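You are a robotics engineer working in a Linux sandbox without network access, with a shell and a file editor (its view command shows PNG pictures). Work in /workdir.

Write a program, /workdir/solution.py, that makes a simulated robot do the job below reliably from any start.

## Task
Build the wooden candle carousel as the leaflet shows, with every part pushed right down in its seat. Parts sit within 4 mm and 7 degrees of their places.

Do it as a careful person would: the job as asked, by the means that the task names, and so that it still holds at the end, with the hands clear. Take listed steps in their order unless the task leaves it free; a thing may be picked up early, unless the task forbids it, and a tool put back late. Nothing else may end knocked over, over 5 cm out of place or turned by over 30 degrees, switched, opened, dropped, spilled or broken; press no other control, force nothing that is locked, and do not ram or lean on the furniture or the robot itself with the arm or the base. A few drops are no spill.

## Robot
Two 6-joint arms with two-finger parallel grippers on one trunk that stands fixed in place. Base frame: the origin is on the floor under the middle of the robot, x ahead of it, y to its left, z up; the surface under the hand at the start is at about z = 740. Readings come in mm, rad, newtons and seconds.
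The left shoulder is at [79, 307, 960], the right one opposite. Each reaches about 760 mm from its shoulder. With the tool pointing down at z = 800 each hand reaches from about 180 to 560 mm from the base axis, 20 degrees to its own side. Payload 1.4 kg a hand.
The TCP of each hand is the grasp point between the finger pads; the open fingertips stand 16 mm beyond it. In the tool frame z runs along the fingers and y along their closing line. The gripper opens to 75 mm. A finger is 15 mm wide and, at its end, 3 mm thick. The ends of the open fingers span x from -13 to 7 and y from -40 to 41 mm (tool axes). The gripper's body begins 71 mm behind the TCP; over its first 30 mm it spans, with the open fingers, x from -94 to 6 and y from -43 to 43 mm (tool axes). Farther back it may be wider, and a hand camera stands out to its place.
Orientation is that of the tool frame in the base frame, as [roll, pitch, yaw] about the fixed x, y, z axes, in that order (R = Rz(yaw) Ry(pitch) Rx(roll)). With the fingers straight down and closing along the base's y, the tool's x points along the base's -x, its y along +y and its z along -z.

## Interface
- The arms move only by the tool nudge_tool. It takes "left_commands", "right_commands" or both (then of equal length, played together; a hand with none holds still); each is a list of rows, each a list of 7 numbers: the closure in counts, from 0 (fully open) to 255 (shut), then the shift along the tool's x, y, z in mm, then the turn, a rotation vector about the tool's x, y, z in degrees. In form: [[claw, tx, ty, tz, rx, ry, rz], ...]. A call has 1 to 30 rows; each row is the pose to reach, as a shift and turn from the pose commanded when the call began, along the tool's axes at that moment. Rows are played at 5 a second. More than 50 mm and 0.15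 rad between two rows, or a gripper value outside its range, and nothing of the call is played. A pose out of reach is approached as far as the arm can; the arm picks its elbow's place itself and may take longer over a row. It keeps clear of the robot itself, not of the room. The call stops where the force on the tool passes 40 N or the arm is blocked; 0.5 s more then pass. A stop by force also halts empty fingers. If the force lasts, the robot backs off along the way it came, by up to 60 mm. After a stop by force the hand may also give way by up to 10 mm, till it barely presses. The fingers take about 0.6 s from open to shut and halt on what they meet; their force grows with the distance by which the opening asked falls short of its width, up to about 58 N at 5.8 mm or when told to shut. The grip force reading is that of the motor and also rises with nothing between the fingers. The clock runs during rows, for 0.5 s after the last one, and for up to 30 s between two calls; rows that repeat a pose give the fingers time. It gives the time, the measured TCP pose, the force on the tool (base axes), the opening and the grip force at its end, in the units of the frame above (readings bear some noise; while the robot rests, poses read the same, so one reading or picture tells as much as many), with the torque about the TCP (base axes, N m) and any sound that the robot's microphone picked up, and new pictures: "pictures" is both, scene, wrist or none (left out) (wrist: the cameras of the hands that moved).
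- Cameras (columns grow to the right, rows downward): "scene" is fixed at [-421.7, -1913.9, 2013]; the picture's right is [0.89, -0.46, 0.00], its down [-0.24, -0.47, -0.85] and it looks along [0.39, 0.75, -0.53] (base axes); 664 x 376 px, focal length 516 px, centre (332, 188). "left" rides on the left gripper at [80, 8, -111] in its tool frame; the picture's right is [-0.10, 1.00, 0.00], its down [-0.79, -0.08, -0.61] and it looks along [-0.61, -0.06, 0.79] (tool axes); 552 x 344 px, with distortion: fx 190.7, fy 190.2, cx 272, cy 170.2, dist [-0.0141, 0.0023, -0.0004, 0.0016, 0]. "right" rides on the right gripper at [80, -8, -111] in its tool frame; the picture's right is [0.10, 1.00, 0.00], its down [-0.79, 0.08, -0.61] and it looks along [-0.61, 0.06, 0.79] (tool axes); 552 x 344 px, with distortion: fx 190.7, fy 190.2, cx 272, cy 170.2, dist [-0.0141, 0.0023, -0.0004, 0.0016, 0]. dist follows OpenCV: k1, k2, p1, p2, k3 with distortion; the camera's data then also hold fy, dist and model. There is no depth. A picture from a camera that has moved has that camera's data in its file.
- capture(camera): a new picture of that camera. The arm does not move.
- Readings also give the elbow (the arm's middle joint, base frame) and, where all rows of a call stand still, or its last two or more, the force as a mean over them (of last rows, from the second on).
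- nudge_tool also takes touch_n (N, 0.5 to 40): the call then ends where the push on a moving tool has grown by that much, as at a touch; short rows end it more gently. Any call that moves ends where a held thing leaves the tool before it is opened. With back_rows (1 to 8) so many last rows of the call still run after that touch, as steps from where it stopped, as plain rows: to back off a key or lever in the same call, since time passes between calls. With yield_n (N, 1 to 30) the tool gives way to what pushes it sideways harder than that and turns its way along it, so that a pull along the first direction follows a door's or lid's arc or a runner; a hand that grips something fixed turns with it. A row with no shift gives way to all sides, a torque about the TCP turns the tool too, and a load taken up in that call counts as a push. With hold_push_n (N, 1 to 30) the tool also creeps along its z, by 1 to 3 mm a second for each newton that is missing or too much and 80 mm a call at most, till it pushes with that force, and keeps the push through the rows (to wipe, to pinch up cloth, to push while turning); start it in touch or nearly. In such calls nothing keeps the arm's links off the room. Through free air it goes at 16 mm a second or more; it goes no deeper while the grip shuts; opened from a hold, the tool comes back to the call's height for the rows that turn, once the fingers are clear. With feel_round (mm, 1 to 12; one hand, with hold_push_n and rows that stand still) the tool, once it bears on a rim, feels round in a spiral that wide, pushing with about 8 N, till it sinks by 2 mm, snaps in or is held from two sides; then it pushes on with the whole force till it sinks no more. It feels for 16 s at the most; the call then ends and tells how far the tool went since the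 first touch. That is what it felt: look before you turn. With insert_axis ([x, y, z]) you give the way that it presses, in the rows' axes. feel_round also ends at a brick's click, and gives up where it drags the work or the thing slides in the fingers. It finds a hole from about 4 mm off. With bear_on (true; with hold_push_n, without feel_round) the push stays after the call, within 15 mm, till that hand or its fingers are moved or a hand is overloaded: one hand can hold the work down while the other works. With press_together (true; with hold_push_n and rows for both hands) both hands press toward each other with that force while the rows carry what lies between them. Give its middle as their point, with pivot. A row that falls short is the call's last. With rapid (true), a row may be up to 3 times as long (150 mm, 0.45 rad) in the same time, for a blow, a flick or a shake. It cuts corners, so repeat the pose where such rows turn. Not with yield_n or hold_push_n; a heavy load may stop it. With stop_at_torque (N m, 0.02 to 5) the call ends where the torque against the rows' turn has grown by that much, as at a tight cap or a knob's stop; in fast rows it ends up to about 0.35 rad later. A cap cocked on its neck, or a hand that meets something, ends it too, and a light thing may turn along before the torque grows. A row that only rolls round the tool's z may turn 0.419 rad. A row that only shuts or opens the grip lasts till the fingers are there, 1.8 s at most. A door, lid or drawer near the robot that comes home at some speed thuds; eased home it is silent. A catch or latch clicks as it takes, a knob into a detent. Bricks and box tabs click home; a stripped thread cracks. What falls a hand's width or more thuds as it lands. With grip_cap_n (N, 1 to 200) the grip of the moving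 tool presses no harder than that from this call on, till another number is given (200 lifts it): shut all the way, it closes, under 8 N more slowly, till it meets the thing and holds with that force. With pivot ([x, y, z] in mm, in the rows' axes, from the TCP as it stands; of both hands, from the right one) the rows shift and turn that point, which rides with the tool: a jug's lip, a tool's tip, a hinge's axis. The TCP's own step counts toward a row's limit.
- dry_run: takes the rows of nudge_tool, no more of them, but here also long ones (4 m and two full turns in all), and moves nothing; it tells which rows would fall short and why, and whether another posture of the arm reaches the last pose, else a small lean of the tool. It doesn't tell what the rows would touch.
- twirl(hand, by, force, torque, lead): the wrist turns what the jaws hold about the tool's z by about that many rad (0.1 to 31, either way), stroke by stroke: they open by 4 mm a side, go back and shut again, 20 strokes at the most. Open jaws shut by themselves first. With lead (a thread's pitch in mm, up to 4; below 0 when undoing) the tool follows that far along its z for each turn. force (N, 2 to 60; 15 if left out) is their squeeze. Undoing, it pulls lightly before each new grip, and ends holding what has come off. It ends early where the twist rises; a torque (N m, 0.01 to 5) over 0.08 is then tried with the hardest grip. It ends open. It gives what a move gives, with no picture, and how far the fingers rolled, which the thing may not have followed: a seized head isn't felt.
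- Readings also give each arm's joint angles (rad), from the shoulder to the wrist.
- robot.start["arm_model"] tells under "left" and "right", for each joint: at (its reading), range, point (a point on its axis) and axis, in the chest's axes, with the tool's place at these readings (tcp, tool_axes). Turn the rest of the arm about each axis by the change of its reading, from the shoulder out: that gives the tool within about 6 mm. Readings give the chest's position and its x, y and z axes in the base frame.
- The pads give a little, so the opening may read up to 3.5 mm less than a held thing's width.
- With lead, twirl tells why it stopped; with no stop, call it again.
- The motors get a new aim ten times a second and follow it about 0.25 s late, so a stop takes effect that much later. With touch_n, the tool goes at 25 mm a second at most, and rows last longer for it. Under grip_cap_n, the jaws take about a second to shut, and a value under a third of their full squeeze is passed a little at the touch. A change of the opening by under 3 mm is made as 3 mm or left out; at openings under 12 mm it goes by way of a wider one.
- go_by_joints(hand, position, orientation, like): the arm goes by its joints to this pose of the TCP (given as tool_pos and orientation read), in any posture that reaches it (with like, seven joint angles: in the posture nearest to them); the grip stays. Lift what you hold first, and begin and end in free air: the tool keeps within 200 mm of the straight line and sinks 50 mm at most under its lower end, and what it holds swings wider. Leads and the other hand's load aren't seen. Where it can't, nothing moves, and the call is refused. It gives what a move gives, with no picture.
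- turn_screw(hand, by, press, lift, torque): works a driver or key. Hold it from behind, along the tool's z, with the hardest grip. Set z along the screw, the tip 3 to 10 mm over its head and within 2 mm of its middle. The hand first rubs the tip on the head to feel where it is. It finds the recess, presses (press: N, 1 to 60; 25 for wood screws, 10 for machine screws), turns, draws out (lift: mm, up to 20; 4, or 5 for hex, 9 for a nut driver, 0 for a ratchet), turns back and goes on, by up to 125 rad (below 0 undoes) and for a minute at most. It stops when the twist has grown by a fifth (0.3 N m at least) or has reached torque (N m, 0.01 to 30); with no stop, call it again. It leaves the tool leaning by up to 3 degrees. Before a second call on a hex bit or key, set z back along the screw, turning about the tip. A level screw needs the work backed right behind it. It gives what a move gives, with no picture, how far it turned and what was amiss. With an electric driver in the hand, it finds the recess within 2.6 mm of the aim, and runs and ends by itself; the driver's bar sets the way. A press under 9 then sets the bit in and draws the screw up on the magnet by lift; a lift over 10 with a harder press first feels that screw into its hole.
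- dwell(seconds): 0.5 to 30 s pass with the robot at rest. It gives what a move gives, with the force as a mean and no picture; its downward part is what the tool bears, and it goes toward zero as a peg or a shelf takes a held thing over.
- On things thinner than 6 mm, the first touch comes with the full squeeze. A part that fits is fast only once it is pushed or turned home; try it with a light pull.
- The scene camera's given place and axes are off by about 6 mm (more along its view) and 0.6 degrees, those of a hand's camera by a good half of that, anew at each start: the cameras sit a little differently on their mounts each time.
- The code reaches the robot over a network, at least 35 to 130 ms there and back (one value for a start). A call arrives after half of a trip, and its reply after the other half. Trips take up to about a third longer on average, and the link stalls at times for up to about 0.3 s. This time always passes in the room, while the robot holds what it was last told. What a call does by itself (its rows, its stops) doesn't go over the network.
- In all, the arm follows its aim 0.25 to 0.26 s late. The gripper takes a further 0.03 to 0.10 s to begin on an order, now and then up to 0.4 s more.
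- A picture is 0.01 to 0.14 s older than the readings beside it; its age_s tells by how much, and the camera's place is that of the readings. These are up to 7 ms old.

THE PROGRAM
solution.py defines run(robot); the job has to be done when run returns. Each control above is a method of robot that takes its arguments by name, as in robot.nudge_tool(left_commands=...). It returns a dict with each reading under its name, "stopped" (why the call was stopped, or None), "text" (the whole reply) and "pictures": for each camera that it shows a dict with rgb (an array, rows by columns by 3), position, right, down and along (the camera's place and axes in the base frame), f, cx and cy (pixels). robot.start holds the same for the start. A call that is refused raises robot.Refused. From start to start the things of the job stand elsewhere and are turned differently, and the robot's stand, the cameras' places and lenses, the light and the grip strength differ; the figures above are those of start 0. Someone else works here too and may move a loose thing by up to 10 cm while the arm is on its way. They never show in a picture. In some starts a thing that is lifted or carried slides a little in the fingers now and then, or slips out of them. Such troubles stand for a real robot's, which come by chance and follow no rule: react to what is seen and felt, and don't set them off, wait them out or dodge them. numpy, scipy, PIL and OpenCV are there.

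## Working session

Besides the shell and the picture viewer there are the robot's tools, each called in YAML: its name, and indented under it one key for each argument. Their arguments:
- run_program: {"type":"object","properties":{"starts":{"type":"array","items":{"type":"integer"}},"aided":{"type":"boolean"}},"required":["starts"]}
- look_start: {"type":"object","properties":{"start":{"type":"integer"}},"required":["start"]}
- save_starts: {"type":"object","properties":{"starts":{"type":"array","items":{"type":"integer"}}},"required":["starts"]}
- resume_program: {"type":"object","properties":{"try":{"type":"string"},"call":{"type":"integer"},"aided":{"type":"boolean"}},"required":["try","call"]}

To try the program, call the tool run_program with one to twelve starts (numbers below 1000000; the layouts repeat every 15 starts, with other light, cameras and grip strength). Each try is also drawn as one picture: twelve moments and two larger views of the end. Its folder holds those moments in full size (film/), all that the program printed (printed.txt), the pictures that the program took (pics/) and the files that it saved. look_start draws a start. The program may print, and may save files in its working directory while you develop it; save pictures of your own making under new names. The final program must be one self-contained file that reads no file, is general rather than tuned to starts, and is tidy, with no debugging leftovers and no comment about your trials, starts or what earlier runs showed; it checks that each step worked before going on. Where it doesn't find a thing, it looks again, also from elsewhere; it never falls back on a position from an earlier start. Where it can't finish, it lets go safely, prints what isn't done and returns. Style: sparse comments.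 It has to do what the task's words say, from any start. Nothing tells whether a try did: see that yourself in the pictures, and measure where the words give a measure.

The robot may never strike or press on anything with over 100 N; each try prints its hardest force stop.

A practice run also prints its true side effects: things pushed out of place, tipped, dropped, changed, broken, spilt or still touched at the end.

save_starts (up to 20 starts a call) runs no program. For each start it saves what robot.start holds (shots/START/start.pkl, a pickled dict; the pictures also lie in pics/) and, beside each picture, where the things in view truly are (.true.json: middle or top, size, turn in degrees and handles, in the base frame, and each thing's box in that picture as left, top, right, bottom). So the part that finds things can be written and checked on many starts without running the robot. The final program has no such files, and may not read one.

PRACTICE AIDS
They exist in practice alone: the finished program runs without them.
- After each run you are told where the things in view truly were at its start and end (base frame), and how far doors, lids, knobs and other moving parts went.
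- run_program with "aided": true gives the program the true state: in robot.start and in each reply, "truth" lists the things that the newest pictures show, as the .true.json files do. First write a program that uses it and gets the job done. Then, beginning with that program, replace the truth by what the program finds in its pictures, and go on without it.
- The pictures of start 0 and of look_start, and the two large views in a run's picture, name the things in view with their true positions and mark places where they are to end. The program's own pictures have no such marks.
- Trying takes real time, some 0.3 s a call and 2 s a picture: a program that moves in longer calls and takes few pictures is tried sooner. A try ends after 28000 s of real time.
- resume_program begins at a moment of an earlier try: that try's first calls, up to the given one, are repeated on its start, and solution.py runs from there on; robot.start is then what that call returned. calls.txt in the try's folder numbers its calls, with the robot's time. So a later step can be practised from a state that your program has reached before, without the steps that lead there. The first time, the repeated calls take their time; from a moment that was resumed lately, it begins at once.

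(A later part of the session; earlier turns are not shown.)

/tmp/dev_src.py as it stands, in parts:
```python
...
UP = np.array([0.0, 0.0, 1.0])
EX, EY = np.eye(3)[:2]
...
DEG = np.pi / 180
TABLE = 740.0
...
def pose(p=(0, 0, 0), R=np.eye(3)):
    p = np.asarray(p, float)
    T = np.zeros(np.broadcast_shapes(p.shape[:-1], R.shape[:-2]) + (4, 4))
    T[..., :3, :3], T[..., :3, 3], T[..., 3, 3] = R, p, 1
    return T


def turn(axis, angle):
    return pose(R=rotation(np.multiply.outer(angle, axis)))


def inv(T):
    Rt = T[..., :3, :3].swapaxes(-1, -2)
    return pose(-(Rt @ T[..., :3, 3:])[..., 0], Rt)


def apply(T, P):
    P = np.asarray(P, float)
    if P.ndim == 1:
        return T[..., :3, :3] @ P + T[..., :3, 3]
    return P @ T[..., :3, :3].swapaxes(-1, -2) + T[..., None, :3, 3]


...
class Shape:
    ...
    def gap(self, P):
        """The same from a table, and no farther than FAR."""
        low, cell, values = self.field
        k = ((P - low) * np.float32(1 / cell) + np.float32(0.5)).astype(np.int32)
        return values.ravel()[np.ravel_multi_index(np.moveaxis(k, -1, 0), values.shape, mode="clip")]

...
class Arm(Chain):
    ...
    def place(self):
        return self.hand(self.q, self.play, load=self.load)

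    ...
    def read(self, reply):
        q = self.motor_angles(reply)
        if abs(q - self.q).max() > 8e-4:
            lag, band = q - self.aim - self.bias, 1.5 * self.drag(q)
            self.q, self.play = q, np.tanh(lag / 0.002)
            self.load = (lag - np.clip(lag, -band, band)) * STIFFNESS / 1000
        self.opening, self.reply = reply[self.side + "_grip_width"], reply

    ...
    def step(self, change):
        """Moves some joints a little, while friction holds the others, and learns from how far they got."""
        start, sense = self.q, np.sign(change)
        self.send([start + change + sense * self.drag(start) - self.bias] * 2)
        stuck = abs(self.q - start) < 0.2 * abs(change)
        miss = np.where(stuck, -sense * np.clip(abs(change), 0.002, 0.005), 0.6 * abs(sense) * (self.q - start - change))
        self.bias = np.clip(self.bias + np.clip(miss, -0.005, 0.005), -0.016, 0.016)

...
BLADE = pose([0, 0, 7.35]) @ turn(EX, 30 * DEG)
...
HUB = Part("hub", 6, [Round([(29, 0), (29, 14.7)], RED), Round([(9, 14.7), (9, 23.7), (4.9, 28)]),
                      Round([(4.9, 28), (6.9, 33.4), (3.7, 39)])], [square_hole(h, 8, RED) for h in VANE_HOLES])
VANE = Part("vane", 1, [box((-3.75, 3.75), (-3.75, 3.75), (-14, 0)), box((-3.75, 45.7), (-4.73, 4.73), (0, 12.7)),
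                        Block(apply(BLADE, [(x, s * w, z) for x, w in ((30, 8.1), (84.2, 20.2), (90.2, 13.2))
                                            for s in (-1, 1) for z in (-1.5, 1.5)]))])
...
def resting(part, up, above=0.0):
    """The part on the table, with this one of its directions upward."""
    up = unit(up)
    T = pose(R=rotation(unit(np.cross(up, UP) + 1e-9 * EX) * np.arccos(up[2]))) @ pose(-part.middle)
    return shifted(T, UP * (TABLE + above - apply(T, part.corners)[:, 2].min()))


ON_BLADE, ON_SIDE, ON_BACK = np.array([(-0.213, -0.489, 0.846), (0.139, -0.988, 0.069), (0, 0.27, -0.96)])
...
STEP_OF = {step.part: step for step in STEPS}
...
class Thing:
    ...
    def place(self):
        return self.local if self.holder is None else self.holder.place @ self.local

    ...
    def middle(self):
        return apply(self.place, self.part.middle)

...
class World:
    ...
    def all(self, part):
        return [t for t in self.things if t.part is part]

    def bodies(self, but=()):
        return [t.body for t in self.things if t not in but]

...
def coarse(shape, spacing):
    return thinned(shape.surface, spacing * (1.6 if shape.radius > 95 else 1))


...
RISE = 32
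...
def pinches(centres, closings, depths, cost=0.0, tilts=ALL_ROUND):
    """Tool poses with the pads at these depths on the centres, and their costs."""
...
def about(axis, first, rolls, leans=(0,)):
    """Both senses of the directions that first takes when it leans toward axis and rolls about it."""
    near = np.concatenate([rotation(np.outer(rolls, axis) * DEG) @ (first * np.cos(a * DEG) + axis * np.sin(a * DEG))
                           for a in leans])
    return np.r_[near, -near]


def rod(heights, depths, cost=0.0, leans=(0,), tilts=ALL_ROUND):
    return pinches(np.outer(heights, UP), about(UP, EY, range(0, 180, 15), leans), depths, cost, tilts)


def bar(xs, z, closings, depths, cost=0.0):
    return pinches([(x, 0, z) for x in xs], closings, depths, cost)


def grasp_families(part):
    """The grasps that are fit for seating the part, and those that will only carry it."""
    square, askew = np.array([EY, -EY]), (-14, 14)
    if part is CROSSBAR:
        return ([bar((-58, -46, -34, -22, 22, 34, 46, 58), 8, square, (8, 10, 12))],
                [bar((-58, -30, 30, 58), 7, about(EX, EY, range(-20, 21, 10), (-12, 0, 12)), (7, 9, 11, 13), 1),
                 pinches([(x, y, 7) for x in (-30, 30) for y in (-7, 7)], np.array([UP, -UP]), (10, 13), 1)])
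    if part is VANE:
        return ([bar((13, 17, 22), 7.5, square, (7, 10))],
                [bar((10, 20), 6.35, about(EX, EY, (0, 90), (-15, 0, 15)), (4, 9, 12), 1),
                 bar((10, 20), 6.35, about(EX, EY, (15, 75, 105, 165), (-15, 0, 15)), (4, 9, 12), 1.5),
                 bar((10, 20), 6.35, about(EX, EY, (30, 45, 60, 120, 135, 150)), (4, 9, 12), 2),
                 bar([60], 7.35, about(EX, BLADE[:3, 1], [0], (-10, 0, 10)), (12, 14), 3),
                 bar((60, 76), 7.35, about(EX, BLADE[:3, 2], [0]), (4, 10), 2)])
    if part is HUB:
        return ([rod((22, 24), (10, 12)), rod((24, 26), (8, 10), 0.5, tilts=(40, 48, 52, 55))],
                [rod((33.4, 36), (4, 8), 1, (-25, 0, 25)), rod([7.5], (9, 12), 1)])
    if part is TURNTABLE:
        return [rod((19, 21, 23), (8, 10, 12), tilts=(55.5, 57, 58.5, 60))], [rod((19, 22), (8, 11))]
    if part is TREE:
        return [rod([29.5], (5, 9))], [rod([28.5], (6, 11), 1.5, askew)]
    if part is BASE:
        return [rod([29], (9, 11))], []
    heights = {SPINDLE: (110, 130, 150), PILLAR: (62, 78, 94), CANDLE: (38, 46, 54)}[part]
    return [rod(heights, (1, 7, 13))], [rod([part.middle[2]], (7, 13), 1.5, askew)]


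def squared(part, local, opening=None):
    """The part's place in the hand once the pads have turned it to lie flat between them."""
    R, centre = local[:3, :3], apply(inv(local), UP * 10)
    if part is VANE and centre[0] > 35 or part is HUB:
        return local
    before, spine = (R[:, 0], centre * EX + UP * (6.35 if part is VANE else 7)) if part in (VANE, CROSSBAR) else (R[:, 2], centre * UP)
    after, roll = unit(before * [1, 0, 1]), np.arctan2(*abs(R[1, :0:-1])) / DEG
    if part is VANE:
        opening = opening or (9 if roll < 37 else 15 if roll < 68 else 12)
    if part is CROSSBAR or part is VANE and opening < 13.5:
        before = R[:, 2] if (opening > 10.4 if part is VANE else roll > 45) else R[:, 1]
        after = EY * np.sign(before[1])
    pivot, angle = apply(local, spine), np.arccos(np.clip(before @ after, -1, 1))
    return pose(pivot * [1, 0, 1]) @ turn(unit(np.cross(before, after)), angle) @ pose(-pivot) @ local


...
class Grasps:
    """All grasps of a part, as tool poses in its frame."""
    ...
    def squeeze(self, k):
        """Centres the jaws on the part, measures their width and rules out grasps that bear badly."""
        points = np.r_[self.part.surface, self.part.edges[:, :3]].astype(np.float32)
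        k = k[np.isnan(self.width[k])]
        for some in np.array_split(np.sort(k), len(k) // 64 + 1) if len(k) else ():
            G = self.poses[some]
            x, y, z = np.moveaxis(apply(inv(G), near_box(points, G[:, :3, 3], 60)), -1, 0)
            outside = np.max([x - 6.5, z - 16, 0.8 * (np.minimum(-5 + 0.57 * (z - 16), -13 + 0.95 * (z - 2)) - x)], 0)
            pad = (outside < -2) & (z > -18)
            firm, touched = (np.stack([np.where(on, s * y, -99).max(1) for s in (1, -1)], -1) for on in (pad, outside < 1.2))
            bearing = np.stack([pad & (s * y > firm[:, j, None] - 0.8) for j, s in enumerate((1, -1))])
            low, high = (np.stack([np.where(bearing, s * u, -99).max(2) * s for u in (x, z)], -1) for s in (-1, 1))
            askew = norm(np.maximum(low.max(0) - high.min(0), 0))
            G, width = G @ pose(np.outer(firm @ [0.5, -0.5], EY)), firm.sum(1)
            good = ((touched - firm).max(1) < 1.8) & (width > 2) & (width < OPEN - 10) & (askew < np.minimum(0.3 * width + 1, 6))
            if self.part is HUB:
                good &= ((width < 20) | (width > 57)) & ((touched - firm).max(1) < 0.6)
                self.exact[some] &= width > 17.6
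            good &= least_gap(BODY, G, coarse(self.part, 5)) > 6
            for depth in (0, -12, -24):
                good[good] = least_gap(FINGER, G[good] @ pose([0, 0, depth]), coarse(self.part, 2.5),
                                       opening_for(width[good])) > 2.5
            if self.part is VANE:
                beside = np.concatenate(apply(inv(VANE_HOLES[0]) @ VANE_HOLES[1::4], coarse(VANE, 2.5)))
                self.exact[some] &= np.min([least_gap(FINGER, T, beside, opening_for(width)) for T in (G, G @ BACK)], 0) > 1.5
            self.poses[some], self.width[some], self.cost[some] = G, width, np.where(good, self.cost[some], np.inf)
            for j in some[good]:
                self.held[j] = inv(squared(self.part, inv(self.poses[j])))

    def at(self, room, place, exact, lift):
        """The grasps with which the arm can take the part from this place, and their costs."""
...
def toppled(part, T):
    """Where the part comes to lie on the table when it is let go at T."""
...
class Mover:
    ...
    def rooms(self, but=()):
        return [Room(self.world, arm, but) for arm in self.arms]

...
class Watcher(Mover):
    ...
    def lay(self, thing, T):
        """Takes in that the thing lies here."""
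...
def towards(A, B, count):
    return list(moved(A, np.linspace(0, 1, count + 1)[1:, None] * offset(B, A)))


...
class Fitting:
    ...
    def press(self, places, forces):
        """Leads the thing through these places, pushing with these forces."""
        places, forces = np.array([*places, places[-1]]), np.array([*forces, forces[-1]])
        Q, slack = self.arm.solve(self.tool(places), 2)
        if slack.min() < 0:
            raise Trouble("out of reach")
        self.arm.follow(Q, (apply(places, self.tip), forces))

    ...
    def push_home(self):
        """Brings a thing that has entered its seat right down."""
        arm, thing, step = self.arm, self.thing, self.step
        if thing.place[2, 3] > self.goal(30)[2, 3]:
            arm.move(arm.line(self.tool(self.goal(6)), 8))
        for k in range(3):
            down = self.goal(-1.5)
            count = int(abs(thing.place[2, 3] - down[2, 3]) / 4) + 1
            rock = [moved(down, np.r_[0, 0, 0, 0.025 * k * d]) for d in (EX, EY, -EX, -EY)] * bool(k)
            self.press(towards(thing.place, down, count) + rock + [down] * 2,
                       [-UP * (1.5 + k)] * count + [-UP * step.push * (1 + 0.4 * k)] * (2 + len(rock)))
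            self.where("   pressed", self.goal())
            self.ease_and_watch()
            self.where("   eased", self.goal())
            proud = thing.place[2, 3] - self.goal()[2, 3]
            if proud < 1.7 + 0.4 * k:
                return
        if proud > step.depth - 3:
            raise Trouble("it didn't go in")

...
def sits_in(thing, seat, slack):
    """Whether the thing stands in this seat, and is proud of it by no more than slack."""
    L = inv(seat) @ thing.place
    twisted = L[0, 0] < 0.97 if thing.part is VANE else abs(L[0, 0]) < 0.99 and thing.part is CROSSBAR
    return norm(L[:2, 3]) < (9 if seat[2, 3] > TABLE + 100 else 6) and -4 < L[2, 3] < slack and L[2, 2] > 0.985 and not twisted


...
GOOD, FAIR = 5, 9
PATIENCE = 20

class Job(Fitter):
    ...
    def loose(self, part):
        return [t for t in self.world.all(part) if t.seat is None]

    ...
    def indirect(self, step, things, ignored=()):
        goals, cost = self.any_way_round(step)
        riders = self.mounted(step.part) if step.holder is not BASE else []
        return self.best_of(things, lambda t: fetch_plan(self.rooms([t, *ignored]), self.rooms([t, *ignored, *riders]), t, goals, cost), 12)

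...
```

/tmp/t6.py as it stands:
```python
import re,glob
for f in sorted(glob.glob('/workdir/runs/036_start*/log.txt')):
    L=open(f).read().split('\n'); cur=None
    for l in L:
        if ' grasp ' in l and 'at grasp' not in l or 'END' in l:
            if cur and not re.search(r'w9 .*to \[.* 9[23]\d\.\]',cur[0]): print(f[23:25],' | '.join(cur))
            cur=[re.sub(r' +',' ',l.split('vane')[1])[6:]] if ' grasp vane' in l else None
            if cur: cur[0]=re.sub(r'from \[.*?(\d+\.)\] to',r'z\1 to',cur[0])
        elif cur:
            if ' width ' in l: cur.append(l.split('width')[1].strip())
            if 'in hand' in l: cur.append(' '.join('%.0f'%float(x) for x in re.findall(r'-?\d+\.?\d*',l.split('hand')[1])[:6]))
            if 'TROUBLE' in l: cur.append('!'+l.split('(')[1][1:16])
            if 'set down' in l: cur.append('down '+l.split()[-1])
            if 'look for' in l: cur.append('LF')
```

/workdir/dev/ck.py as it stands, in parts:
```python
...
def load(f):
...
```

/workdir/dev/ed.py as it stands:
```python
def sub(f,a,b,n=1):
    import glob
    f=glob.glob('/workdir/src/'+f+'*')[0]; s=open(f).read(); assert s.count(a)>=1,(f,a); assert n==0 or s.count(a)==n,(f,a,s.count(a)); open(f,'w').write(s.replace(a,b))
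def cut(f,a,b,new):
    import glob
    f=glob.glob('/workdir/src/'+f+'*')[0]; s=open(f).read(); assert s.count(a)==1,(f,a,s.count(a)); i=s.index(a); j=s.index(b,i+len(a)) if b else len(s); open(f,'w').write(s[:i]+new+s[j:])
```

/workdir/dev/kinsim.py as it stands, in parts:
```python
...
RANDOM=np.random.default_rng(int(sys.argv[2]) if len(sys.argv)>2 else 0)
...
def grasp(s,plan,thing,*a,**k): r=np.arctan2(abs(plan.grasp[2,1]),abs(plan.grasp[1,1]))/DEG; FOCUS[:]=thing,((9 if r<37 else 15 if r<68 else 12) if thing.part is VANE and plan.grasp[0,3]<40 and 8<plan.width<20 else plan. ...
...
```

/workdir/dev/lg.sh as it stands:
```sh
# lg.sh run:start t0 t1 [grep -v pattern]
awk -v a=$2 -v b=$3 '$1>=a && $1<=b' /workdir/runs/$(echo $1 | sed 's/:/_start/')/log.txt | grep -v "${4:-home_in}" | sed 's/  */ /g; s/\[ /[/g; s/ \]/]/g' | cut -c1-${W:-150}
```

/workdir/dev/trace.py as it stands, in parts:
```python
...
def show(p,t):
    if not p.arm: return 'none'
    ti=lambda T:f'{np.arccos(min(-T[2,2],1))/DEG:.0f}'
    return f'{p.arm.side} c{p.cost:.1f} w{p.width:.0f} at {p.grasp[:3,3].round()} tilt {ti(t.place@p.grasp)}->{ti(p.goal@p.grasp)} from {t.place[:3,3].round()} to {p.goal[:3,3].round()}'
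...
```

View /workdir/v/a.png

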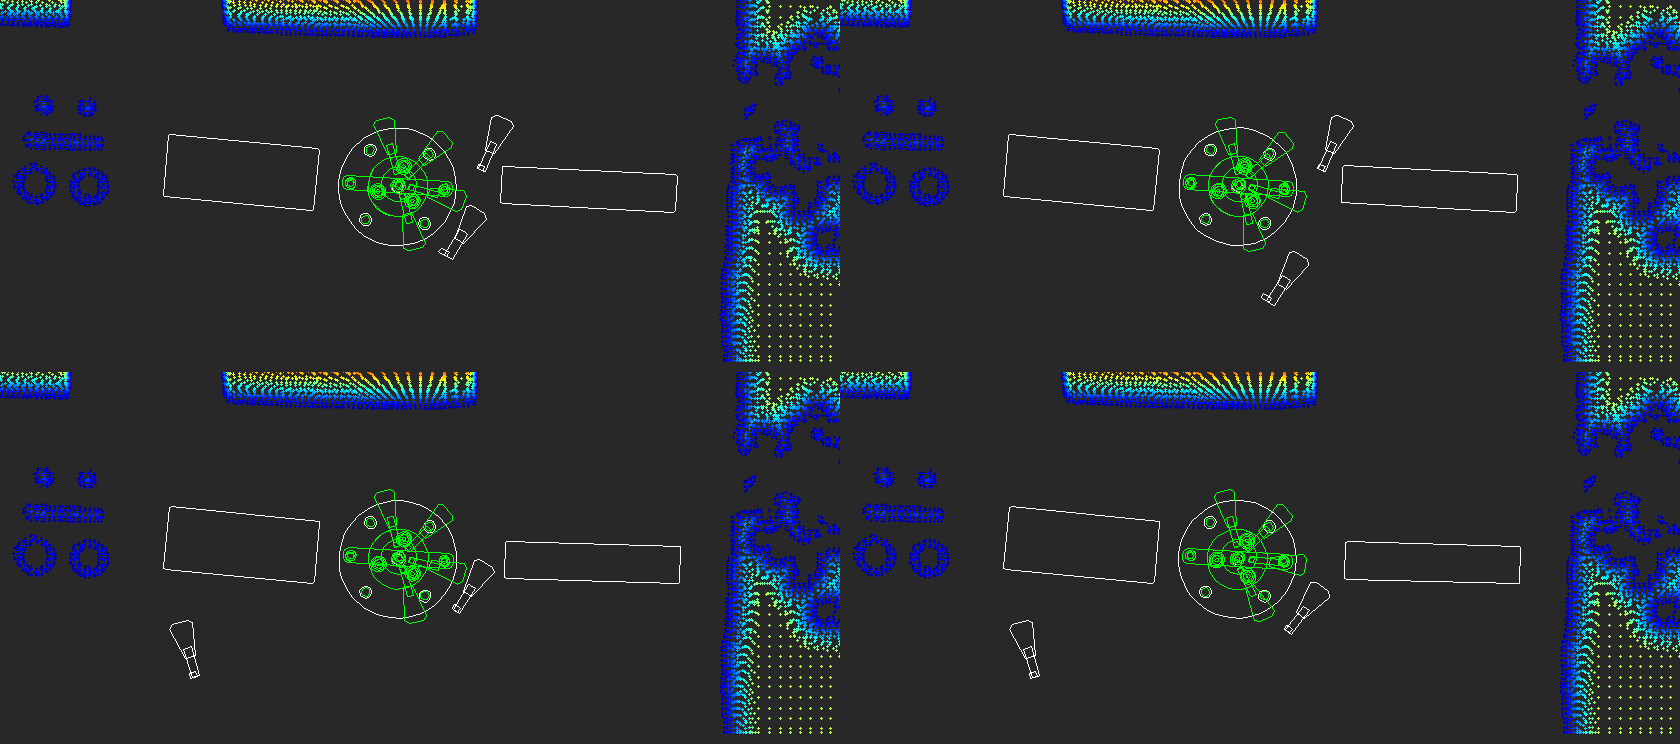

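```bash
cd /workdir && export OMP_NUM_THREADS=1 OPENBLAS_NUM_THREADS=1 && cat > /tmp/a3.py <<'E'
exec(open('/workdir/dev/ck.py').read())
for ck in ('036','040','044','049'):
  j=load(f'runs/037_start6/ck{ck}.pkl'); step=STEP_OF[VANE]
  for t in j.loose(VANE):
    print(ck,t.middle.round(),'up',t.place[2,:3].round(2)*100,'low',round(apply(t.place,VANE.corners)[:,2].min()-TABLE,1),'spine z',apply(t.place,[15,0,6.35])[2].round(1)-TABLE,t.failures,end=' ')
    for room in j.rooms([t]):
        k,c=Grasps(VANE).at(room,t.place,False,RISE); print(room.arm.side,len(k),c.min().round(1) if len(k) else '',end=' ')
    p,_=j.indirect(step,[t]); print(show(p,t))
E
python3 /tmp/a3.py | cat; sed -i 's/036_start\*/03[67]_start*/; s/f\[23:25\]/f[14:25]/' /tmp/t6.py; python3 /tmp/t6.py | cut -c1-210
```

```text
036 [413. -68. 756.] up [  6.  78. -62.] low 3.3 spine z 12.0 1 left 5 2.8 right 7 3.2 none
036 [ 561. -120.  751.] up [  1.  24. -97.] low -0.9 spine z 6.600000000000023 0.5 left 0  right 0  none
040 [337. -39. 750.] up [  0.  79. -62.] low -1.6 spine z 7.7999999999999545 1.5 left 1 3.0 right 1 3.2 none
040 [ 561. -120.  751.] up [  1.  24. -97.] low -0.8 spine z 6.600000000000023 0.5 left 0  right 0  none
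044 [338. 388. 752.] up [ -0.  29. -96.] low 0.9 spine z 8.5 2.0 left 8 2.3 right 0  none
044 [442. -84. 751.] up [  0.  25. -97.] low -0.6 spine z 7.2999999999999545 0.5 left 0  right 0  none
049 [338. 388. 752.] up [ -0.  29. -96.] low 0.9 spine z 8.5 2.0 left 8 2.3 right 0  none
049 [406. -74. 750.] up [ -0.  25. -97.] low -1.3 spine z 6.5 0.5 left 0  right 1 2.6 none
036_start10  c8.0 w13 at [ 25. -11. 6.] tilt 23->60 z745. to [ 414. -142. 758.] | 12.0 of 12.7 | 1 2 -0 0 0 -1 | down -3.4
036_start10  c2.4 w9 at [12. 0. 14.] tilt 31->30 z756. to [ 423. -120. 754.] | 8.8 of 9.5 | -3 0 4 0 2 1 | down -3.7
036_start11  c4.2 w13 at [14. -5. 17.] tilt 43->35 z755. to [262. -84. 754.] | 8.7 of 12.8 | -0 5 4 -31 2 1 | down -3.5 | LF
036_start12  c3.9 w18 at [15. -8. 13.] tilt 42->28 z753. to [ 479. -550. 754.] | 9.0 of 17.8 | 20 9 6 -60 88 13 | !no place to set | !no place to set | down 39.7 | LF | !a thing had to 
036_start12  c5.6 w14 at [ 21. -12. 9.] tilt 13->32 z747. to [ 308. -543. 758.] | 12.2 of 13.8 | 1 1 -2 12 -0 2 | down -3.7 | LF | !a thing had to 
036_start12  c2.7 w16 at [20. -6. 13.] tilt 7->19 z753. to [ 255. -425. 754.] | 15.0 of 15.7 | -1 -2 1 2 -0 2 | down -4.0
036_start12  c5.9 w16 at [ 16. -11. 7.] tilt 30->39 z746. to [ 486. -343. 758.] | LF | !a thing had to 
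036_start12  c2.2 w15 at [17. -1. 9.] tilt 25->25 z755. to [320. 113. 754.] | 9.0 of 14.5 | -4 2 -4 -29 3 3 | down 4.0
036_start12  c4.0 w18 at [ 7. -10. 11.] tilt 37->35 z754. to [ 476. -388. 754.] | LF | !a thing had to 
036_start12  c3.5 w18 at [ 7. -10. 11.] tilt 33->35 z754. to [ 544. -410. 754.] | 11.8 of 17.9 | -4 -2 1 10 -0 -6 | down -3.8
036_start12  c7.6 w16 at [ 16. -11. 5.] tilt 31->50 z745. to [ 481. -348. 762.] | 12.0 of 16.0 | 1 -0 0 0 15 1 | down -3.7
036_start12  c5.7 w16 at [ 18. -12. 7.] tilt 22->40 z746. to [ 486. -363. 758.] | 12.0 of 15.6 | -2 0 -1 -0 -16 3 | down -3.5
036_start12  c4.6 w18 at [ 8. -11. 12.] tilt 35->33 z754. to [ 502. -381. 754.] | 12.0 of 17.9 | 0 1 -0 29 16 -1 | !the thing isn't
036_start13  c2.6 w9 at [13. 0. 17.] tilt 38->30 z753. to [ 535. -121. 754.] | 9.0 of 9.5 | 1 -0 -0 1 2 0 | down -3.8
036_start13  c2.7 w15 at [20. -2. 10.] tilt 5->3 z753. to [ 355. -528. 754.] | 9.0 of 14.5 | 2 2 -5 -29 4 1 | down 4.6
036_start13  c4.2 w18 at [ 8. -10. 12.] tilt 31->32 z754. to [ 390. -413. 754.] | 12.2 of 18.4 | -8 -4 -5 31 -4 -48 | down 7.2 | LF | !a thing had to 
036_start14  c6.5 w16 at [ 18. -12. 7.] tilt 16->46 z745. to [ 295. -490. 758.] | 12.1 of 16.1 | 1 -0 -0 0 16 -1 | down -3.7
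036_start14  c6.1 w16 at [ 14. -11. 7.] tilt 15->50 z746. to [ 298. -616. 758.] | 12.1 of 16.0 | 7 2 -1 -1 16 2 | down 3.0
036_start14  c9.0 w18 at [19. 9. 8.] tilt 42->61 z765. to [ 597. -438. 765.] | LF | !a thing had to  | LF
036_start2/  c6.3 w13 at [ 24. -11. 6.] tilt 16->56 z746. to [ 378. -272. 758.] | 12.0 of 12.7 | -2 -1 0 -0 0 0 | down -3.2
036_start2/  c2.9 w15 at [22. -2. 9.] tilt 33->35 z754. to [ 359. -510. 754.] | 9.1 of 14.5 | -1 2 1 -33 7 3 | down 4.1
036_start2/  c3.9 w16 at [ 16. -10. 12.] tilt 29->29 z754. to [ 368. -520. 754.] | 14.9 of 15.7 | -0 -0 0 -2 -1 -0 | down -3.9
036_start3/  c3.4 w9 at [22. 0. 16.] tilt 29->51 z754. to [ 337. -186. 754.] | 9.2 of 9.5 | -0 0 -1 -0 -0 0 | down -3.6
036_start4/  c3.7 w15 at [23. -2. 9.] tilt 32->42 z753. to [ 617. -134. 754.] | 9.2 of 14.5 | 1 2 3 -33 6 2 | down 3.8
036_start4/  c5.2 w12 at [15. 2. 17.] tilt 33->60 z754. to [ 644. -324. 755.] | 9.0 of 11.5 | 0 -2 0 16 -1 -0 | down -3.9
036_start6/  c3.6 w11 at [19. -3. 18.] tilt 14->16 z766. to [ 331. -222. 754.] | 10.3 of 11.3 | -1 1 3 -14 3 0 | down -3.8
036_start6/  c3.2 w18 at [ 3. -8. 12.] tilt 34->34 z753. to [ 566. -161. 754.] | 14.9 of 17.8 | -5 -1 1 6 6 -18 | down -4.0
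036_start6/  c2.1 w15 at [ 7. -1. 9.] tilt 25->25 z753. to [ 577. -193. 754.] | 9.0 of 14.5 | 1 1 -13 -22 -6 3 | down 5.3 | LF | !a thing had to 
036_start8/  c5.9 w32 at [59. -7. 17.] tilt 38->11 z757. to [ 386. -455. 754.] | 29.2 of 31.7 | -1 2 2 -1 4 -10 | down -4.0 | LF | !a thing had to  | !the thing has m | LF
036_start8/  c5.9 w13 at [ 21. -12. 6.] tilt 4->49 z744. to [ 389. -492. 758.] | 12.0 of 12.7 | -1 0 -0 0 0 0 | down -3.6
036_start8/  c2.6 w15 at [ 8. -4. 14.] tilt 8->3 z753. to [ 376. -464. 754.] | 9.2 of 14.5 | 0 4 -0 -30 -0 0 | down -3.9
036_start8/  c4.9 w16 at [27. -7. 13.] tilt 50->52 z752. to [ 640. -188. 754.] | 14.7 of 15.7 | 2 1 0 -0 3 1 | down -2.9
036_start9/  c7.4 w14 at [ 22. -12. 9.] tilt 11->49 z746. to [ 488. -268. 758.] | 12.0 of 13.8 | -1 2 -2 12 1 2 | down 5.2
036_start9/  c2.2 w15 at [ 7. -2. 9.] tilt 17->18 z754. to [ 536. -266. 754.] | 9.2 of 14.5 | 1 1 -3 -28 5 0 | down 2.7
037_start0/  c2.2 w9 at [18. 0. 16.] tilt 45->51 z756. to [ 349. -585. 754.] | 8.9 of 9.5 | -0 0 2 2 1 -1 | down -3.9 | LF
037_start1/  c4.2 w15 at [15. -5. 16.] tilt 42->42 z754. to [ 636. -503. 754.] | 9.1 of 14.5 | 1 6 -2 -30 5 2 | down -3.6
037_start12  c5.4 w16 at [15. -9. 12.] tilt 41->33 z754. to [530. -83. 754.] | 14.7 of 15.7 | -1 1 -1 1 -1 0 | down -3.9
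037_start12  c5.8 w13 at [ 21. -12. 6.] tilt 4->49 z747. to [ 288. -585. 758.] | 12.0 of 12.7 | 2 1 0 -0 -0 -1 | down -3.4
037_start12  c4.1 w16 at [17. -6. 12.] tilt 15->18 z753. to [ 495. -487. 754.] | 14.7 of 15.7 | -0 -0 0 -0 -0 1 | down -4.0
037_start12  c7.3 w13 at [ 16. -11. 6.] tilt 30->44 z746. to [ 490. -555. 762.] | 12.0 of 12.7 | 0 -0 -0 -0 -0 -2 | down -3.5
037_start12  c4.7 w16 at [ 16. -10. 12.] tilt 29->30 z755. to [ 501. -464. 754.] | LF | 14.7 of 15.7 | -2 1 -1 -0 0 -0 | down -3.9
037_start12  c6.9 w16 at [ 18. -10. 12.] tilt 27->29 z753. to [ 536. -418. 754.] | LF | 14.7 of 15.7 | -2 -2 1 -1 1 0 | down -3.5
037_start14  c8.3 w13 at [ 18. -12. 6.] tilt 23->44 z745. to [ 501. -536. 762.] | 12.0 of 12.7 | -1 1 -0 0 -1 0 | down -2.9
037_start14  c7.7 w13 at [ 24. -11. 6.] tilt 15->56 z745. to [ 355. -591. 758.] | 12.0 of 12.7 | 1 -0 0 0 0 0 | down -2.9
037_start3/  c3.1 w9 at [22. 0. 16.] tilt 29->51 z754. to [ 344. -152. 754.] | 9.2 of 9.5 | 1 0 0 0 -0 0 | down -3.7 | LF | !a thing had to  | down 0.8
037_start3/ c3.9 w16 at [15. -5. 12.] tilt 23->22 z754. to [299. 224. 754.] | 14.8 of 15.7 | 1 0 -1 -2 -1 -0 | down -3.8
037_start3/  c7.7 w16 at [ 22. -12. 7.] tilt 7->48 z746. to [ 635. -329. 762.] | 12.2 of 16.0 | -2 1 -1 -0 15 1 | down -3.7
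037_start3/  c4.5 w15 at [ 7. -4. 14.] tilt 10->10 z753. to [ 481. -353. 754.] | 9.0 of 14.5 | -0 4 5 -30 7 2 | down -3.7
037_start3/  c5.8 w16 at [25. -8. 14.] tilt 44->45 z753. to [251. 35. 754.] | 14.8 of 15.7 | -2 0 -0 -0 1 1 | down -3.7
037_start6/  c3.8 w9 at [13. 0. 18.] tilt 4->32 z767. to [ 301. -222. 754.] | 9.0 of 9.5 | 1 -0 0 1 1 0 | down -3.8
037_start6/  c9.1 w30 at [49. -7. 14.] tilt 43->42 z753. to [ 570. -186. 754.] | 1.7 of 30.2 | LF | !the fingers mis
037_start6/  c12.5 w13 at [ 24. -11. 6.] tilt 9->52 z745. to [ 304. -136. 766.] | 12.0 of 12.7 | 1 -1 -0 -1 0 -0 | down -2.6
037_start6/  c18.3 w27 at [ 5. 6. -4.] tilt 27->77 z755. to [401. 276. 799.] | 9.0 of 27.4 | !the fingers mis | LF | LF
037_start6/ c51.8 w16 at [21. 10. 0.] tilt 8->11 z752. to [304. 387. 775.] | 15.3 of 15.7 | -1 -1 0 2 -2 0 | down -4.0 | !no grasp') | !no grasp') | !no grasp') | LF | LF | LF | !a thing had to 
037_start7/  c2.3 w9 at [11. 0. 16.] tilt 35->37 z756. to [ 571. -533. 754.] | 9.2 of 9.5 | 3 1 -11 5 3 2 | down 5.6 | LF | !a thing had to 
037_start7/  c2.2 w9 at [ 6. 0. 15.] tilt 41->42 z756. to [ 575. -586. 754.] | LF | !a thing had to 
037_start7/  c2.7 w9 at [ 6. 0. 15.] tilt 38->42 z758. to [ 574. -538. 754.] | 8.8 of 9.5 | 4 -0 2 -1 5 -1 | down -3.9
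037_start9/  c26.2 w16 at [ 25. -11. 8.] tilt 22->53 z746. to [ 517. -141. 762.]
037_start9/  c1.0 w11 at [26. 1. 13.] tilt 38->32 z754. to [433. 0. 926.] | 11.2 of 11.4 | 7 1 1 -4 2 3
037_start9/  c4.1 w15 at [ 6. -4. 13.] tilt 11->10 z753. to [328. -72. 754.] | 9.2 of 14.5 | 3 4 -2 -29 5 1 | down -3.7
037_start9/  c8.6 w16 at [ 18. -12. 7.] tilt 16->46 z745. to [ 341. -327. 758.] | 12.0 of 16.1 | 1 -0 -0 1 16 0 | down -1.1
037_start9/  c8.1 w16 at [ 14. -11. 7.] tilt 15->50 z745. to [ 569. -395. 758.] | 12.0 of 16.0 | 5 1 -1 1 15 0 | down -2.3
```

```bash
cd /workdir && export OMP_NUM_THREADS=1 OPENBLAS_NUM_THREADS=1 && P='home_in\|see#\|homed\|  seen\|## ck\|at grasp\|lookout'; W=150 sh dev/lg.sh 037:3 508 570 "$P"; echo; W=150 sh dev/lg.sh 037:6 290 340 "$P"; echo;  W=150 sh dev/lg.sh 037:6 660 720 "$P"; echo; W=150 sh dev/lg.sh 037:7 564 620 "$P"; echo; W=150 sh dev/lg.sh 037:4 306 376 "$P"
```

```text
 508.8 in hand [0.1 0.5 -0.3 2.5 -0.6 0.5] 16.6
 508.8 seat pillar [468.2 -21.2 745.9] 0.0
 537.6 touch [1.6 -0.7 1.2] [0.6 -0.3 -0.3] Fz 4.0 w 16.6
 539.1 slid [-1.8 1.2 -1.5] [0.2 0. -0.2] Fz -1.0 w 16.6
 542.5 entered? [1.5 0.4 -11.2] [-1.5 -2. 1.5] Fz 0.1 w 16.6
 545.1 pressed [1.7 -0.9 0.6] [-0.5 -0.4 -0.] Fz 12.2 w 16.6
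 546.2 eased [1.3 0.1 1.7] [-0.2 -0.1 0.3] Fz 1.0 w 16.6
 549.9 REPLY ['stopped in row 9 (left hand): the arm was blocked; the commanded pose is now the measured one']
 549.9 TROUBLE Stopped('stopped in row 9 (left hand): the arm was blocked; the commanded pose is now the measured one')
 551.5 seat pillar [467. -20.4 745.6] engaged
 560.9 pressed [1.3 -1.6 0.4] [-0.2 -0.6 0.1] Fz 12.3 w 16.6
 562.1 eased [0.6 -0.2 1.9] [0.3 0. 0.5] Fz 1.2 w 16.6
 564.9 pressed [1.1 -0.9 -0.1] [-0.3 -0. -0.2] Fz 15.2 w 16.6
 566.4 eased [0.4 0.4 1.5] [0. 0.5 0.2] Fz 1.3 w 16.6

 293.5 width 22.1 of 23.8
 295.2 in hand [2.1 0.9 1.8 0.1 -0.6 -2.2] 21.4
 295.2 seat turntable [489.1 38.3 782.6] 1.6
 297.5 REPLY ['stopped in row 4 (right hand): the held thing left the tool; the commanded pose is now the measured one']
 297.5 TROUBLE Stopped('stopped in row 4 (right hand): the held thing left the tool; the commanded pose is now the measured one')
 299.2 look for turntable [350.4 142.6 750.]
 310.8 found 1 0.82 [350.5 139.9 753.8]
 310.8 direct right c3.4 w24 at [-10. 0. 30.] tilt 57->57 from [350. 140. 740.] to [489. 38. 783.]
 310.8 grasp turntable right c3.4 w24 at [-10. 0. 30.] tilt 57->57 from [350. 140. 740.] to [489. 38. 783.]

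 660.8 in hand [-0.7 1.8 -0. 2.5 -0.9 1.3] 16.8
 660.8 seat pillar [492.6 116.8 745.6] 0.0
 682.5 touch [0.6 0.9 0.4] [0.5 -0.4 0.4] Fz 4.7 w 16.8
 684.2 slid [-1. 1. -4.5] [0.4 0.6 0.3] Fz 4.0 w 16.8
 687.6 entered? [0.6 0.5 -10.7] [-0.7 -1.4 0.2] Fz -0.6 w 16.8
 690.5 REPLY ['stopped in row 6 (left hand): the arm was blocked; the commanded pose is now the measured one']
 690.5 TROUBLE Stopped('stopped in row 6 (left hand): the arm was blocked; the commanded pose is now the measured one')
 692.2 seat pillar [492. 116.2 745.5] engaged
 699.2 pressed [0.6 1. 1.9] [0.6 -0.4 -0.1] Fz 14.9 w 16.8
 700.6 eased [1.2 0.7 1.3] [0.2 -0.1 0.2] Fz -1.1 w 16.8
 705.0 released [1.7 0.6 0.9] [0.1 0.1 0.2] Fz -3.9 w 34.6
 705.0 direct left c0.9 w18 at [0. -1. 62.] tilt 52->52 from [550. 349. 750.] to [484. -40. 746.]
 705.0 grasp pillar left c0.9 w18 at [0. -1. 62.] tilt 52->52 from [550. 349. 750.] to [484. -40. 746.]

 564.5 in hand [0.2 0.5 -0.5 0.8 -1. 0.1] 16.8
 564.5 seat pillar [334.6 -92.6 746.1] 0.0
 579.4 touch [1.3 -0.8 1.6] [0. -0.4 -0.1] Fz 4.3 w 16.8
 581.0 slid [-0.7 -0.2 -2.2] [0.4 0. 0.1] Fz 4.2 w 16.8
 584.3 entered? [-0.4 -0.2 -8.4] [-0.3 0.3 0.1] Fz 0.4 w 16.8
 586.6 pressed [1. -1.6 0.6] [-0.1 0.1 -0.1] Fz 13.1 w 16.8
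 587.8 eased [0.5 0.2 1.8] [0.1 0.2 0.2] Fz 1.2 w 16.8
 591.1 REPLY ['stopped in row 9 (left hand): the arm was blocked; the commanded pose is now the measured one']
 591.1 TROUBLE Stopped('stopped in row 9 (left hand): the arm was blocked; the commanded pose is now the measured one')
 592.7 seat pillar [334.3 -92.1 746.3] engaged
 599.0 pressed [0.3 -1.3 0.6] [-0.2 0.2 -0.1] Fz 13.0 w 16.8
 600.2 eased [-0.2 -0. 1.8] [-0. 0.1 0.2] Fz 1.2 w 16.8
 603.2 pressed [0.8 -2.6 -0.1] [-0.5 0.4 0.1] Fz 15.4 w 16.8
 604.6 eased [0.2 -0.1 1.9] [-0.3 0.4 0.6] Fz 1.1 w 16.8
 608.8 released [0.6 0.2 1.2] [0.1 0.1 0.6] Fz -4.9 w 34.8
 608.8 direct right c1.2 w18 at [0. -1. 94.] tilt 30->30 from [467. 24. 751.] to [321. -250. 747.]
 608.8 grasp pillar right c1.2 w18 at [0. -1. 94.] tilt 30->30 from [467. 24. 751.] to [321. -250. 747.]

 306.5 width 17.4 of 17.5
 308.1 in hand [-0.7 0. 0.2 0.2 0.6 -0.1] 17.4
 308.1 seat pillar [408.6 -193.4 745.2] 0.3
 337.2 touch [-0.2 -0.5 -3.1] [-0.4 0.3 -0.2] Fz 2.8 w 17.1
 338.9 slid [-8.8 0.2 -12.3] [1.7 1.4 0.] Fz 3.9 w 17.1
 342.3 entered? [-5. -1.3 -13.3] [1.1 1.3 0.4] Fz 0.5 w 17.1
 344.9 pressed [-1.4 -2.9 -0.1] [0.2 0.4 -0.2] Fz 12.1 w 17.1
 346.3 eased [-7.3 -1.2 2.4] [2.9 3. -4.7] Fz 0.9 w 17.1
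 350.1 REPLY ['stopped in row 10 (left hand): the arm was blocked; the commanded pose is now the measured one']
 350.1 TROUBLE Stopped('stopped in row 10 (left hand): the arm was blocked; the commanded pose is now the measured one')
 351.8 seat pillar [409.1 -193.6 745.9] engaged
 359.9 REPLY ['stopped in row 6 (left hand): the arm was blocked; the commanded pose is now the measured one']
 359.9 TROUBLE Stopped('stopped in row 6 (left hand): the arm was blocked; the commanded pose is now the measured one')
 361.6 seat pillar [408.7 -193.4 745.9] engaged
 369.2 pressed [0.2 -4.2 0.2] [-0.4 -0.1 -0.4] Fz 12.5 w 17.1
 370.6 eased [-0.1 -1.6 1.7] [0. 0.1 0.] Fz 0.8 w 17.1
 374.9 released [-0.1 -1.3 0.8] [-0.5 0.9 0.3] Fz -2.9 w 35.3
```

```bash
cd /workdir && export OMP_NUM_THREADS=1 OPENBLAS_NUM_THREADS=1 && cat dev/kinsim.py dev/allk.sh; cat /tmp/rs1.txt
```

```text
# kinematic stand-in without pictures: kinsim.py layout [seed] [checkpoint]
import sys,os,pickle; sys.path.insert(0,'/workdir/dev'); from build import source
N=int(sys.argv[1]); len(sys.argv)>3 or os.system(f'rm -rf /tmp/k{N}'); os.makedirs(f'/tmp/k{N}',exist_ok=True); os.chdir(f'/tmp/k{N}')
exec(compile(source(True),'/tmp/dev_src.py','exec')); open('/tmp/dev_src.py','w').write(source(True)); RESUME=None
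exec(compile(open('/workdir/dev/trace.py').read(),'/workdir/dev/trace.py','exec'))
RANDOM=np.random.default_rng(int(sys.argv[2]) if len(sys.argv)>2 else 0)
class Fake:
    class Refused(Exception): pass
    start=pickle.load(open(f'/workdir/shots/{N}/start.pkl','rb'))
def tick(a,n): a.reply=dict(time=now()+n)
def follow(s,Q,push=None,claws=None,**k):
    Q=np.array(Q); tick(s,.2*len(Q)+.7)
    if not s.allows(Q): note('!! not allowed',s.ik(s.fk(Q))[1].min(),CHEST.distance(apply(s.fk(Q),BODY_TIPS)).min())
    R=Room(JOB.world,s,[t for t in JOB.world.things if t is FOCUS[0]]); T=s.hand(Q); g=[R.fingers(T,s.opening).min(),R.body(T).min(),R.links(Q).min()]
    if min(g[0]+2,g[1],g[2])<2: note('!! tight',np.array(g),[f.name for f in traceback.extract_stack()][-4:-1])
    s.q=s.aim=Q[-1]; return np.zeros(6)
def send(s,aims,claws=None,**k): s.q=s.aim=np.array(aims[-1]); tick(s,.2*len(aims)+.7)
def grip(s,opening,force=None,rows=1): s.opening=FOCUS[1] if opening==0 else min(opening,75); tick(s,.2*rows+.7)
FOCUS=[None,0]; _grasp=Handler.grasp
def grasp(s,plan,thing,*a,**k): r=np.arctan2(abs(plan.grasp[2,1]),abs(plan.grasp[1,1]))/DEG; FOCUS[:]=thing,((9 if r<37 else 15 if r<68 else 12) if thing.part is VANE and plan.grasp[0,3]<40 and 8<plan.width<20 else plan.width); return _grasp(s,plan,thing,*a,**k)
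_drag=Handler.drag
def drag(s,thing,*a): FOCUS[:]=thing,0; return _drag(s,thing,*a)
Handler.drag=drag; Handler.grasp=grasp; DRAG=DRAG*1e-6; DRAG_BY_LOAD=DRAG_BY_LOAD*0
Arm.follow,Arm.send,Arm.grip=follow,send,grip; Arm.sync=lambda s:None; Arm.view=lambda s:tick(s,1); Arm.feel_down=lambda s,p,h:s.lower(p,h[0]+1,2) or True
Watcher.turn_over=lambda *a:False; Watcher.look_for=None; Watcher.see=lambda s,v,things:{t:.7 for t in things}; Watcher.track=lambda *a:None; Fitting.where=lambda *a:None
PARTS={p.name:p for p in KIT}
def start(s):
    if len(sys.argv)>3: return restore(s,pickle.load(open(sys.argv[3],'rb')))
    s.world=w=World(s.arms,np.diag(np.tile(ERROR_SPREAD*.01,2)**2))
    for a in s.arms: a.q=a.aim=parked(a)
    for n,T in pickle.load(open(f'/workdir/v/found{N}.pkl','rb')): s.lay(w.add(PARTS[n],T),T)
    w.clutter=pickle.load(open(f'/workdir/v/clutter{N}.pkl','rb')); y=[t.middle[1] for t in w.things]+[-300,300]; w.span=max(min(y),-620),min(max(y),620)
Job.start=start
_advance=Job.advance
def advance(s,step):
    t=time.process_time()
    try: return _advance(s,step)
    finally: COUNT[step.part.name]+=1
Job.advance=advance
run(Fake()); L=open('log.txt').read()
print(N,'t',round(now()),'cpu',round(time.process_time()),{k[:4]:v for k,v in COUNT.items() if k!='ck'},'trouble',L.count('TROUBLE'),'tight',L.count('!!'))
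export OMP_NUM_THREADS=1 OPENBLAS_NUM_THREADS=1
echo ${@:-0 1 2 3 4 5 6 7 8 9 10 11 12 13 14} | tr ' ' '\n' | xargs -P2 -I{} sh -c 'timeout 900 python3 /workdir/dev/kinsim.py {} ${SEED:-0} 2>&1 | tr "\n" ";"; echo'
037:4 g-0.6 bas 73 rac 70 boa 69 spi 73 pil 61 56 can 77 75 75 73 tur 81 hub 74 tre 78 70 67 cro 64 van 73 70 68 67 61 55 25s
037:0 g-1.0 bas 63 rac 69 boa 57 spi 63 pil 60 52 can 75 73 71 70 tur 76 hub 73 tre 62 55 51 cro 68 van 57 53 64 62 58 49 33s
037:1 g-0.5 bas 69 rac 75 boa 69 spi 69 pil 66 63 can 83 81 78 77 tur 78 hub 79 tre 82 79 76 cro 88 van 61 59 75 64 63 62 38s
037:12 g-0.1 bas 63 rac 71 boa 61 spi 55 pil 53 45 can 71 69 67 67 tur 73 hub 65 tre 72 55 53 cro 62 van 66 60 58 56 53 45 59s
```

```bash
cd /workdir && export OMP_NUM_THREADS=1 OPENBLAS_NUM_THREADS=1 && python3 - <<'E'
exec(open('/workdir/dev/ed.py').read())
sub('75','and -4 < L[2, 3] < slack','and -10 < L[2, 3] < slack')
sub('75','''            self.press(towards(thing.place, down, count) + rock + [down] * 2,
                       [-UP * (1.5 + k)] * count + [-UP * step.push * (1 + 0.4 * k)] * (2 + len(rock)))
''','''            with contextlib.suppress(Stopped):
                self.press(towards(thing.place, down, count) + rock + [down] * 2,
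                           [-UP * (1.5 + k)] * count + [-UP * step.push * (1 + 0.4 * k)] * (2 + len(rock)))
''')
sub('75','if proud < 1.7 + 0.4 * k:','if proud < 2 + 0.3 * k:')
cut('50','''                [bar((10, 20), 6.35, about(EX, EY, (0, 90), (-15, 0, 15)), (4, 9, 12), 1),''','''    if part is HUB:
        return ([rod((22''','''                [bar((10, 20), 6.35, about(EX, EY, (0, 90), (-15, 0, 15)), (4, 9, 12, 14), 1),
                 bar((10, 20), 6.35, about(EX, EY, (15, 75, 105, 165), (-15, 0, 15)), (4, 9, 12, 14), 1.5),
                 bar((10, 20), 6.35, about(EX, EY, (30, 45, 60, 120, 135, 150)), (4, 9, 12), 2),
                 pinches(np.outer((-7, -10), UP), np.array([EX, -EX, EY, -EY]), (7, 10, 12), 1),
                 bar((60, 76), 7.35, about(EX, BLADE[:3, 2], [0]), (4, 10), 2)])
''')
sub('50','if part is VANE and centre[0] > 35 or part is HUB:','if part is VANE and (centre[0] > 35 or abs(R[1, 0]) > 0.7) or part is HUB:')
sub('50','''            if self.part is VANE:
                beside''','''            if self.part is VANE:
                good &= width < 19
                beside''')
sub('80','PATIENCE = 20','PATIENCE = 30')
s=open('dev/kinsim.py').read()
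s=s.replace("    w.clutter=pickle","""    for t in w.all(VANE) if os.environ.get('FLIP') else []:
        for _ in range(20):
            up=[(0.15,0.99,0),(0,0.72,-0.69),ON_BACK,ON_BACK][RANDOM.integers(4)]; T=pose([*t.middle[:2],0])@turn(UP,RANDOM.uniform(0,6.3))@toppled(VANE,resting(VANE,up))
            if t.middle[2]<753 and min(sh.gap(apply(inv(at)@T,coarse(VANE,3))).min() for sh,at in w.bodies([t]))>1: s.lay(t,T); break
    w.clutter=pickle""")
s=s.replace("plan.grasp[0,3]<40 and 8<plan.width<20","plan.grasp[0,3]<40 and 8.5<plan.width<20")
open('dev/kinsim.py','w').write(s)
E
cat > /tmp/a4.py <<'E'
exec(open('/workdir/dev/ck.py').read())
for a in range(-180,180,15):
    T=toppled(VANE,resting(VANE,(-.2,np.sin(a*DEG),np.cos(a*DEG)))); print(a,(T[2,:3]*100).round(),end='; ')
E
python3 /tmp/a4.py | cat; echo; python3 /tmp/a3.py | cat
```

```text
-180 [ -0.  27. -96.]; -165 [ -0.  27. -96.]; -150 [  0.  27. -96.]; -135 [ -0.  27. -96.]; -120 [ 14. -99.   7.]; -105 [ 14. -99.   7.]; -90 [ 14. -99.   7.]; -75 [ 14. -99.   7.]; -60 [-21. -49.  85.]; -45 [-21. -49.  85.]; -30 [-21. -49.  85.]; -15 [-21. -49.  85.]; 0 [-21. -49.  85.]; 15 [-21. -49.  85.]; 30 [-21. -49.  85.]; 45 [15. 99. -1.]; 60 [15. 99. -0.]; 75 [  4.  82. -57.]; 90 [  0.  72. -69.]; 105 [  0.  72. -69.]; 120 [ -0.  72. -69.]; 135 [  0.  72. -69.]; 150 [  0.  27. -96.]; 165 [  0.  27. -96.]; 
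036 [413. -68. 756.] up [  6.  78. -62.] low 3.3 spine z 12.0 1 left 3 3.1 right 20 1.2 right c12.0 w16 at [17. 13.  3.] tilt 24->76 from [377. -44. 755.] to [ 411. -136.  769.]
036 [ 561. -120.  751.] up [  1.  24. -97.] low -0.9 spine z 6.600000000000023 0.5 left 0  right 1 3.6 none
040 [337. -39. 750.] up [  0.  79. -62.] low -1.6 spine z 7.7999999999999545 1.5 left 27 1.7 right 16 1.1 none
040 [ 561. -120.  751.] up [  1.  24. -97.] low -0.8 spine z 6.600000000000023 0.5 left 0  right 1 3.6 none
044 [338. 388. 752.] up [ -0.  29. -96.] low 0.9 spine z 8.5 2.0 left 100 1.1 right 0  none
044 [442. -84. 751.] up [  0.  25. -97.] low -0.6 spine z 7.2999999999999545 0.5 left 0  right 1 2.5 none
049 [338. 388. 752.] up [ -0.  29. -96.] low 0.9 spine z 8.5 2.0 left 100 1.1 right 0  none
049 [406. -74. 750.] up [ -0.  25. -97.] low -1.3 spine z 6.5 0.5 left 3 4.0 right 10 1.8 none
```

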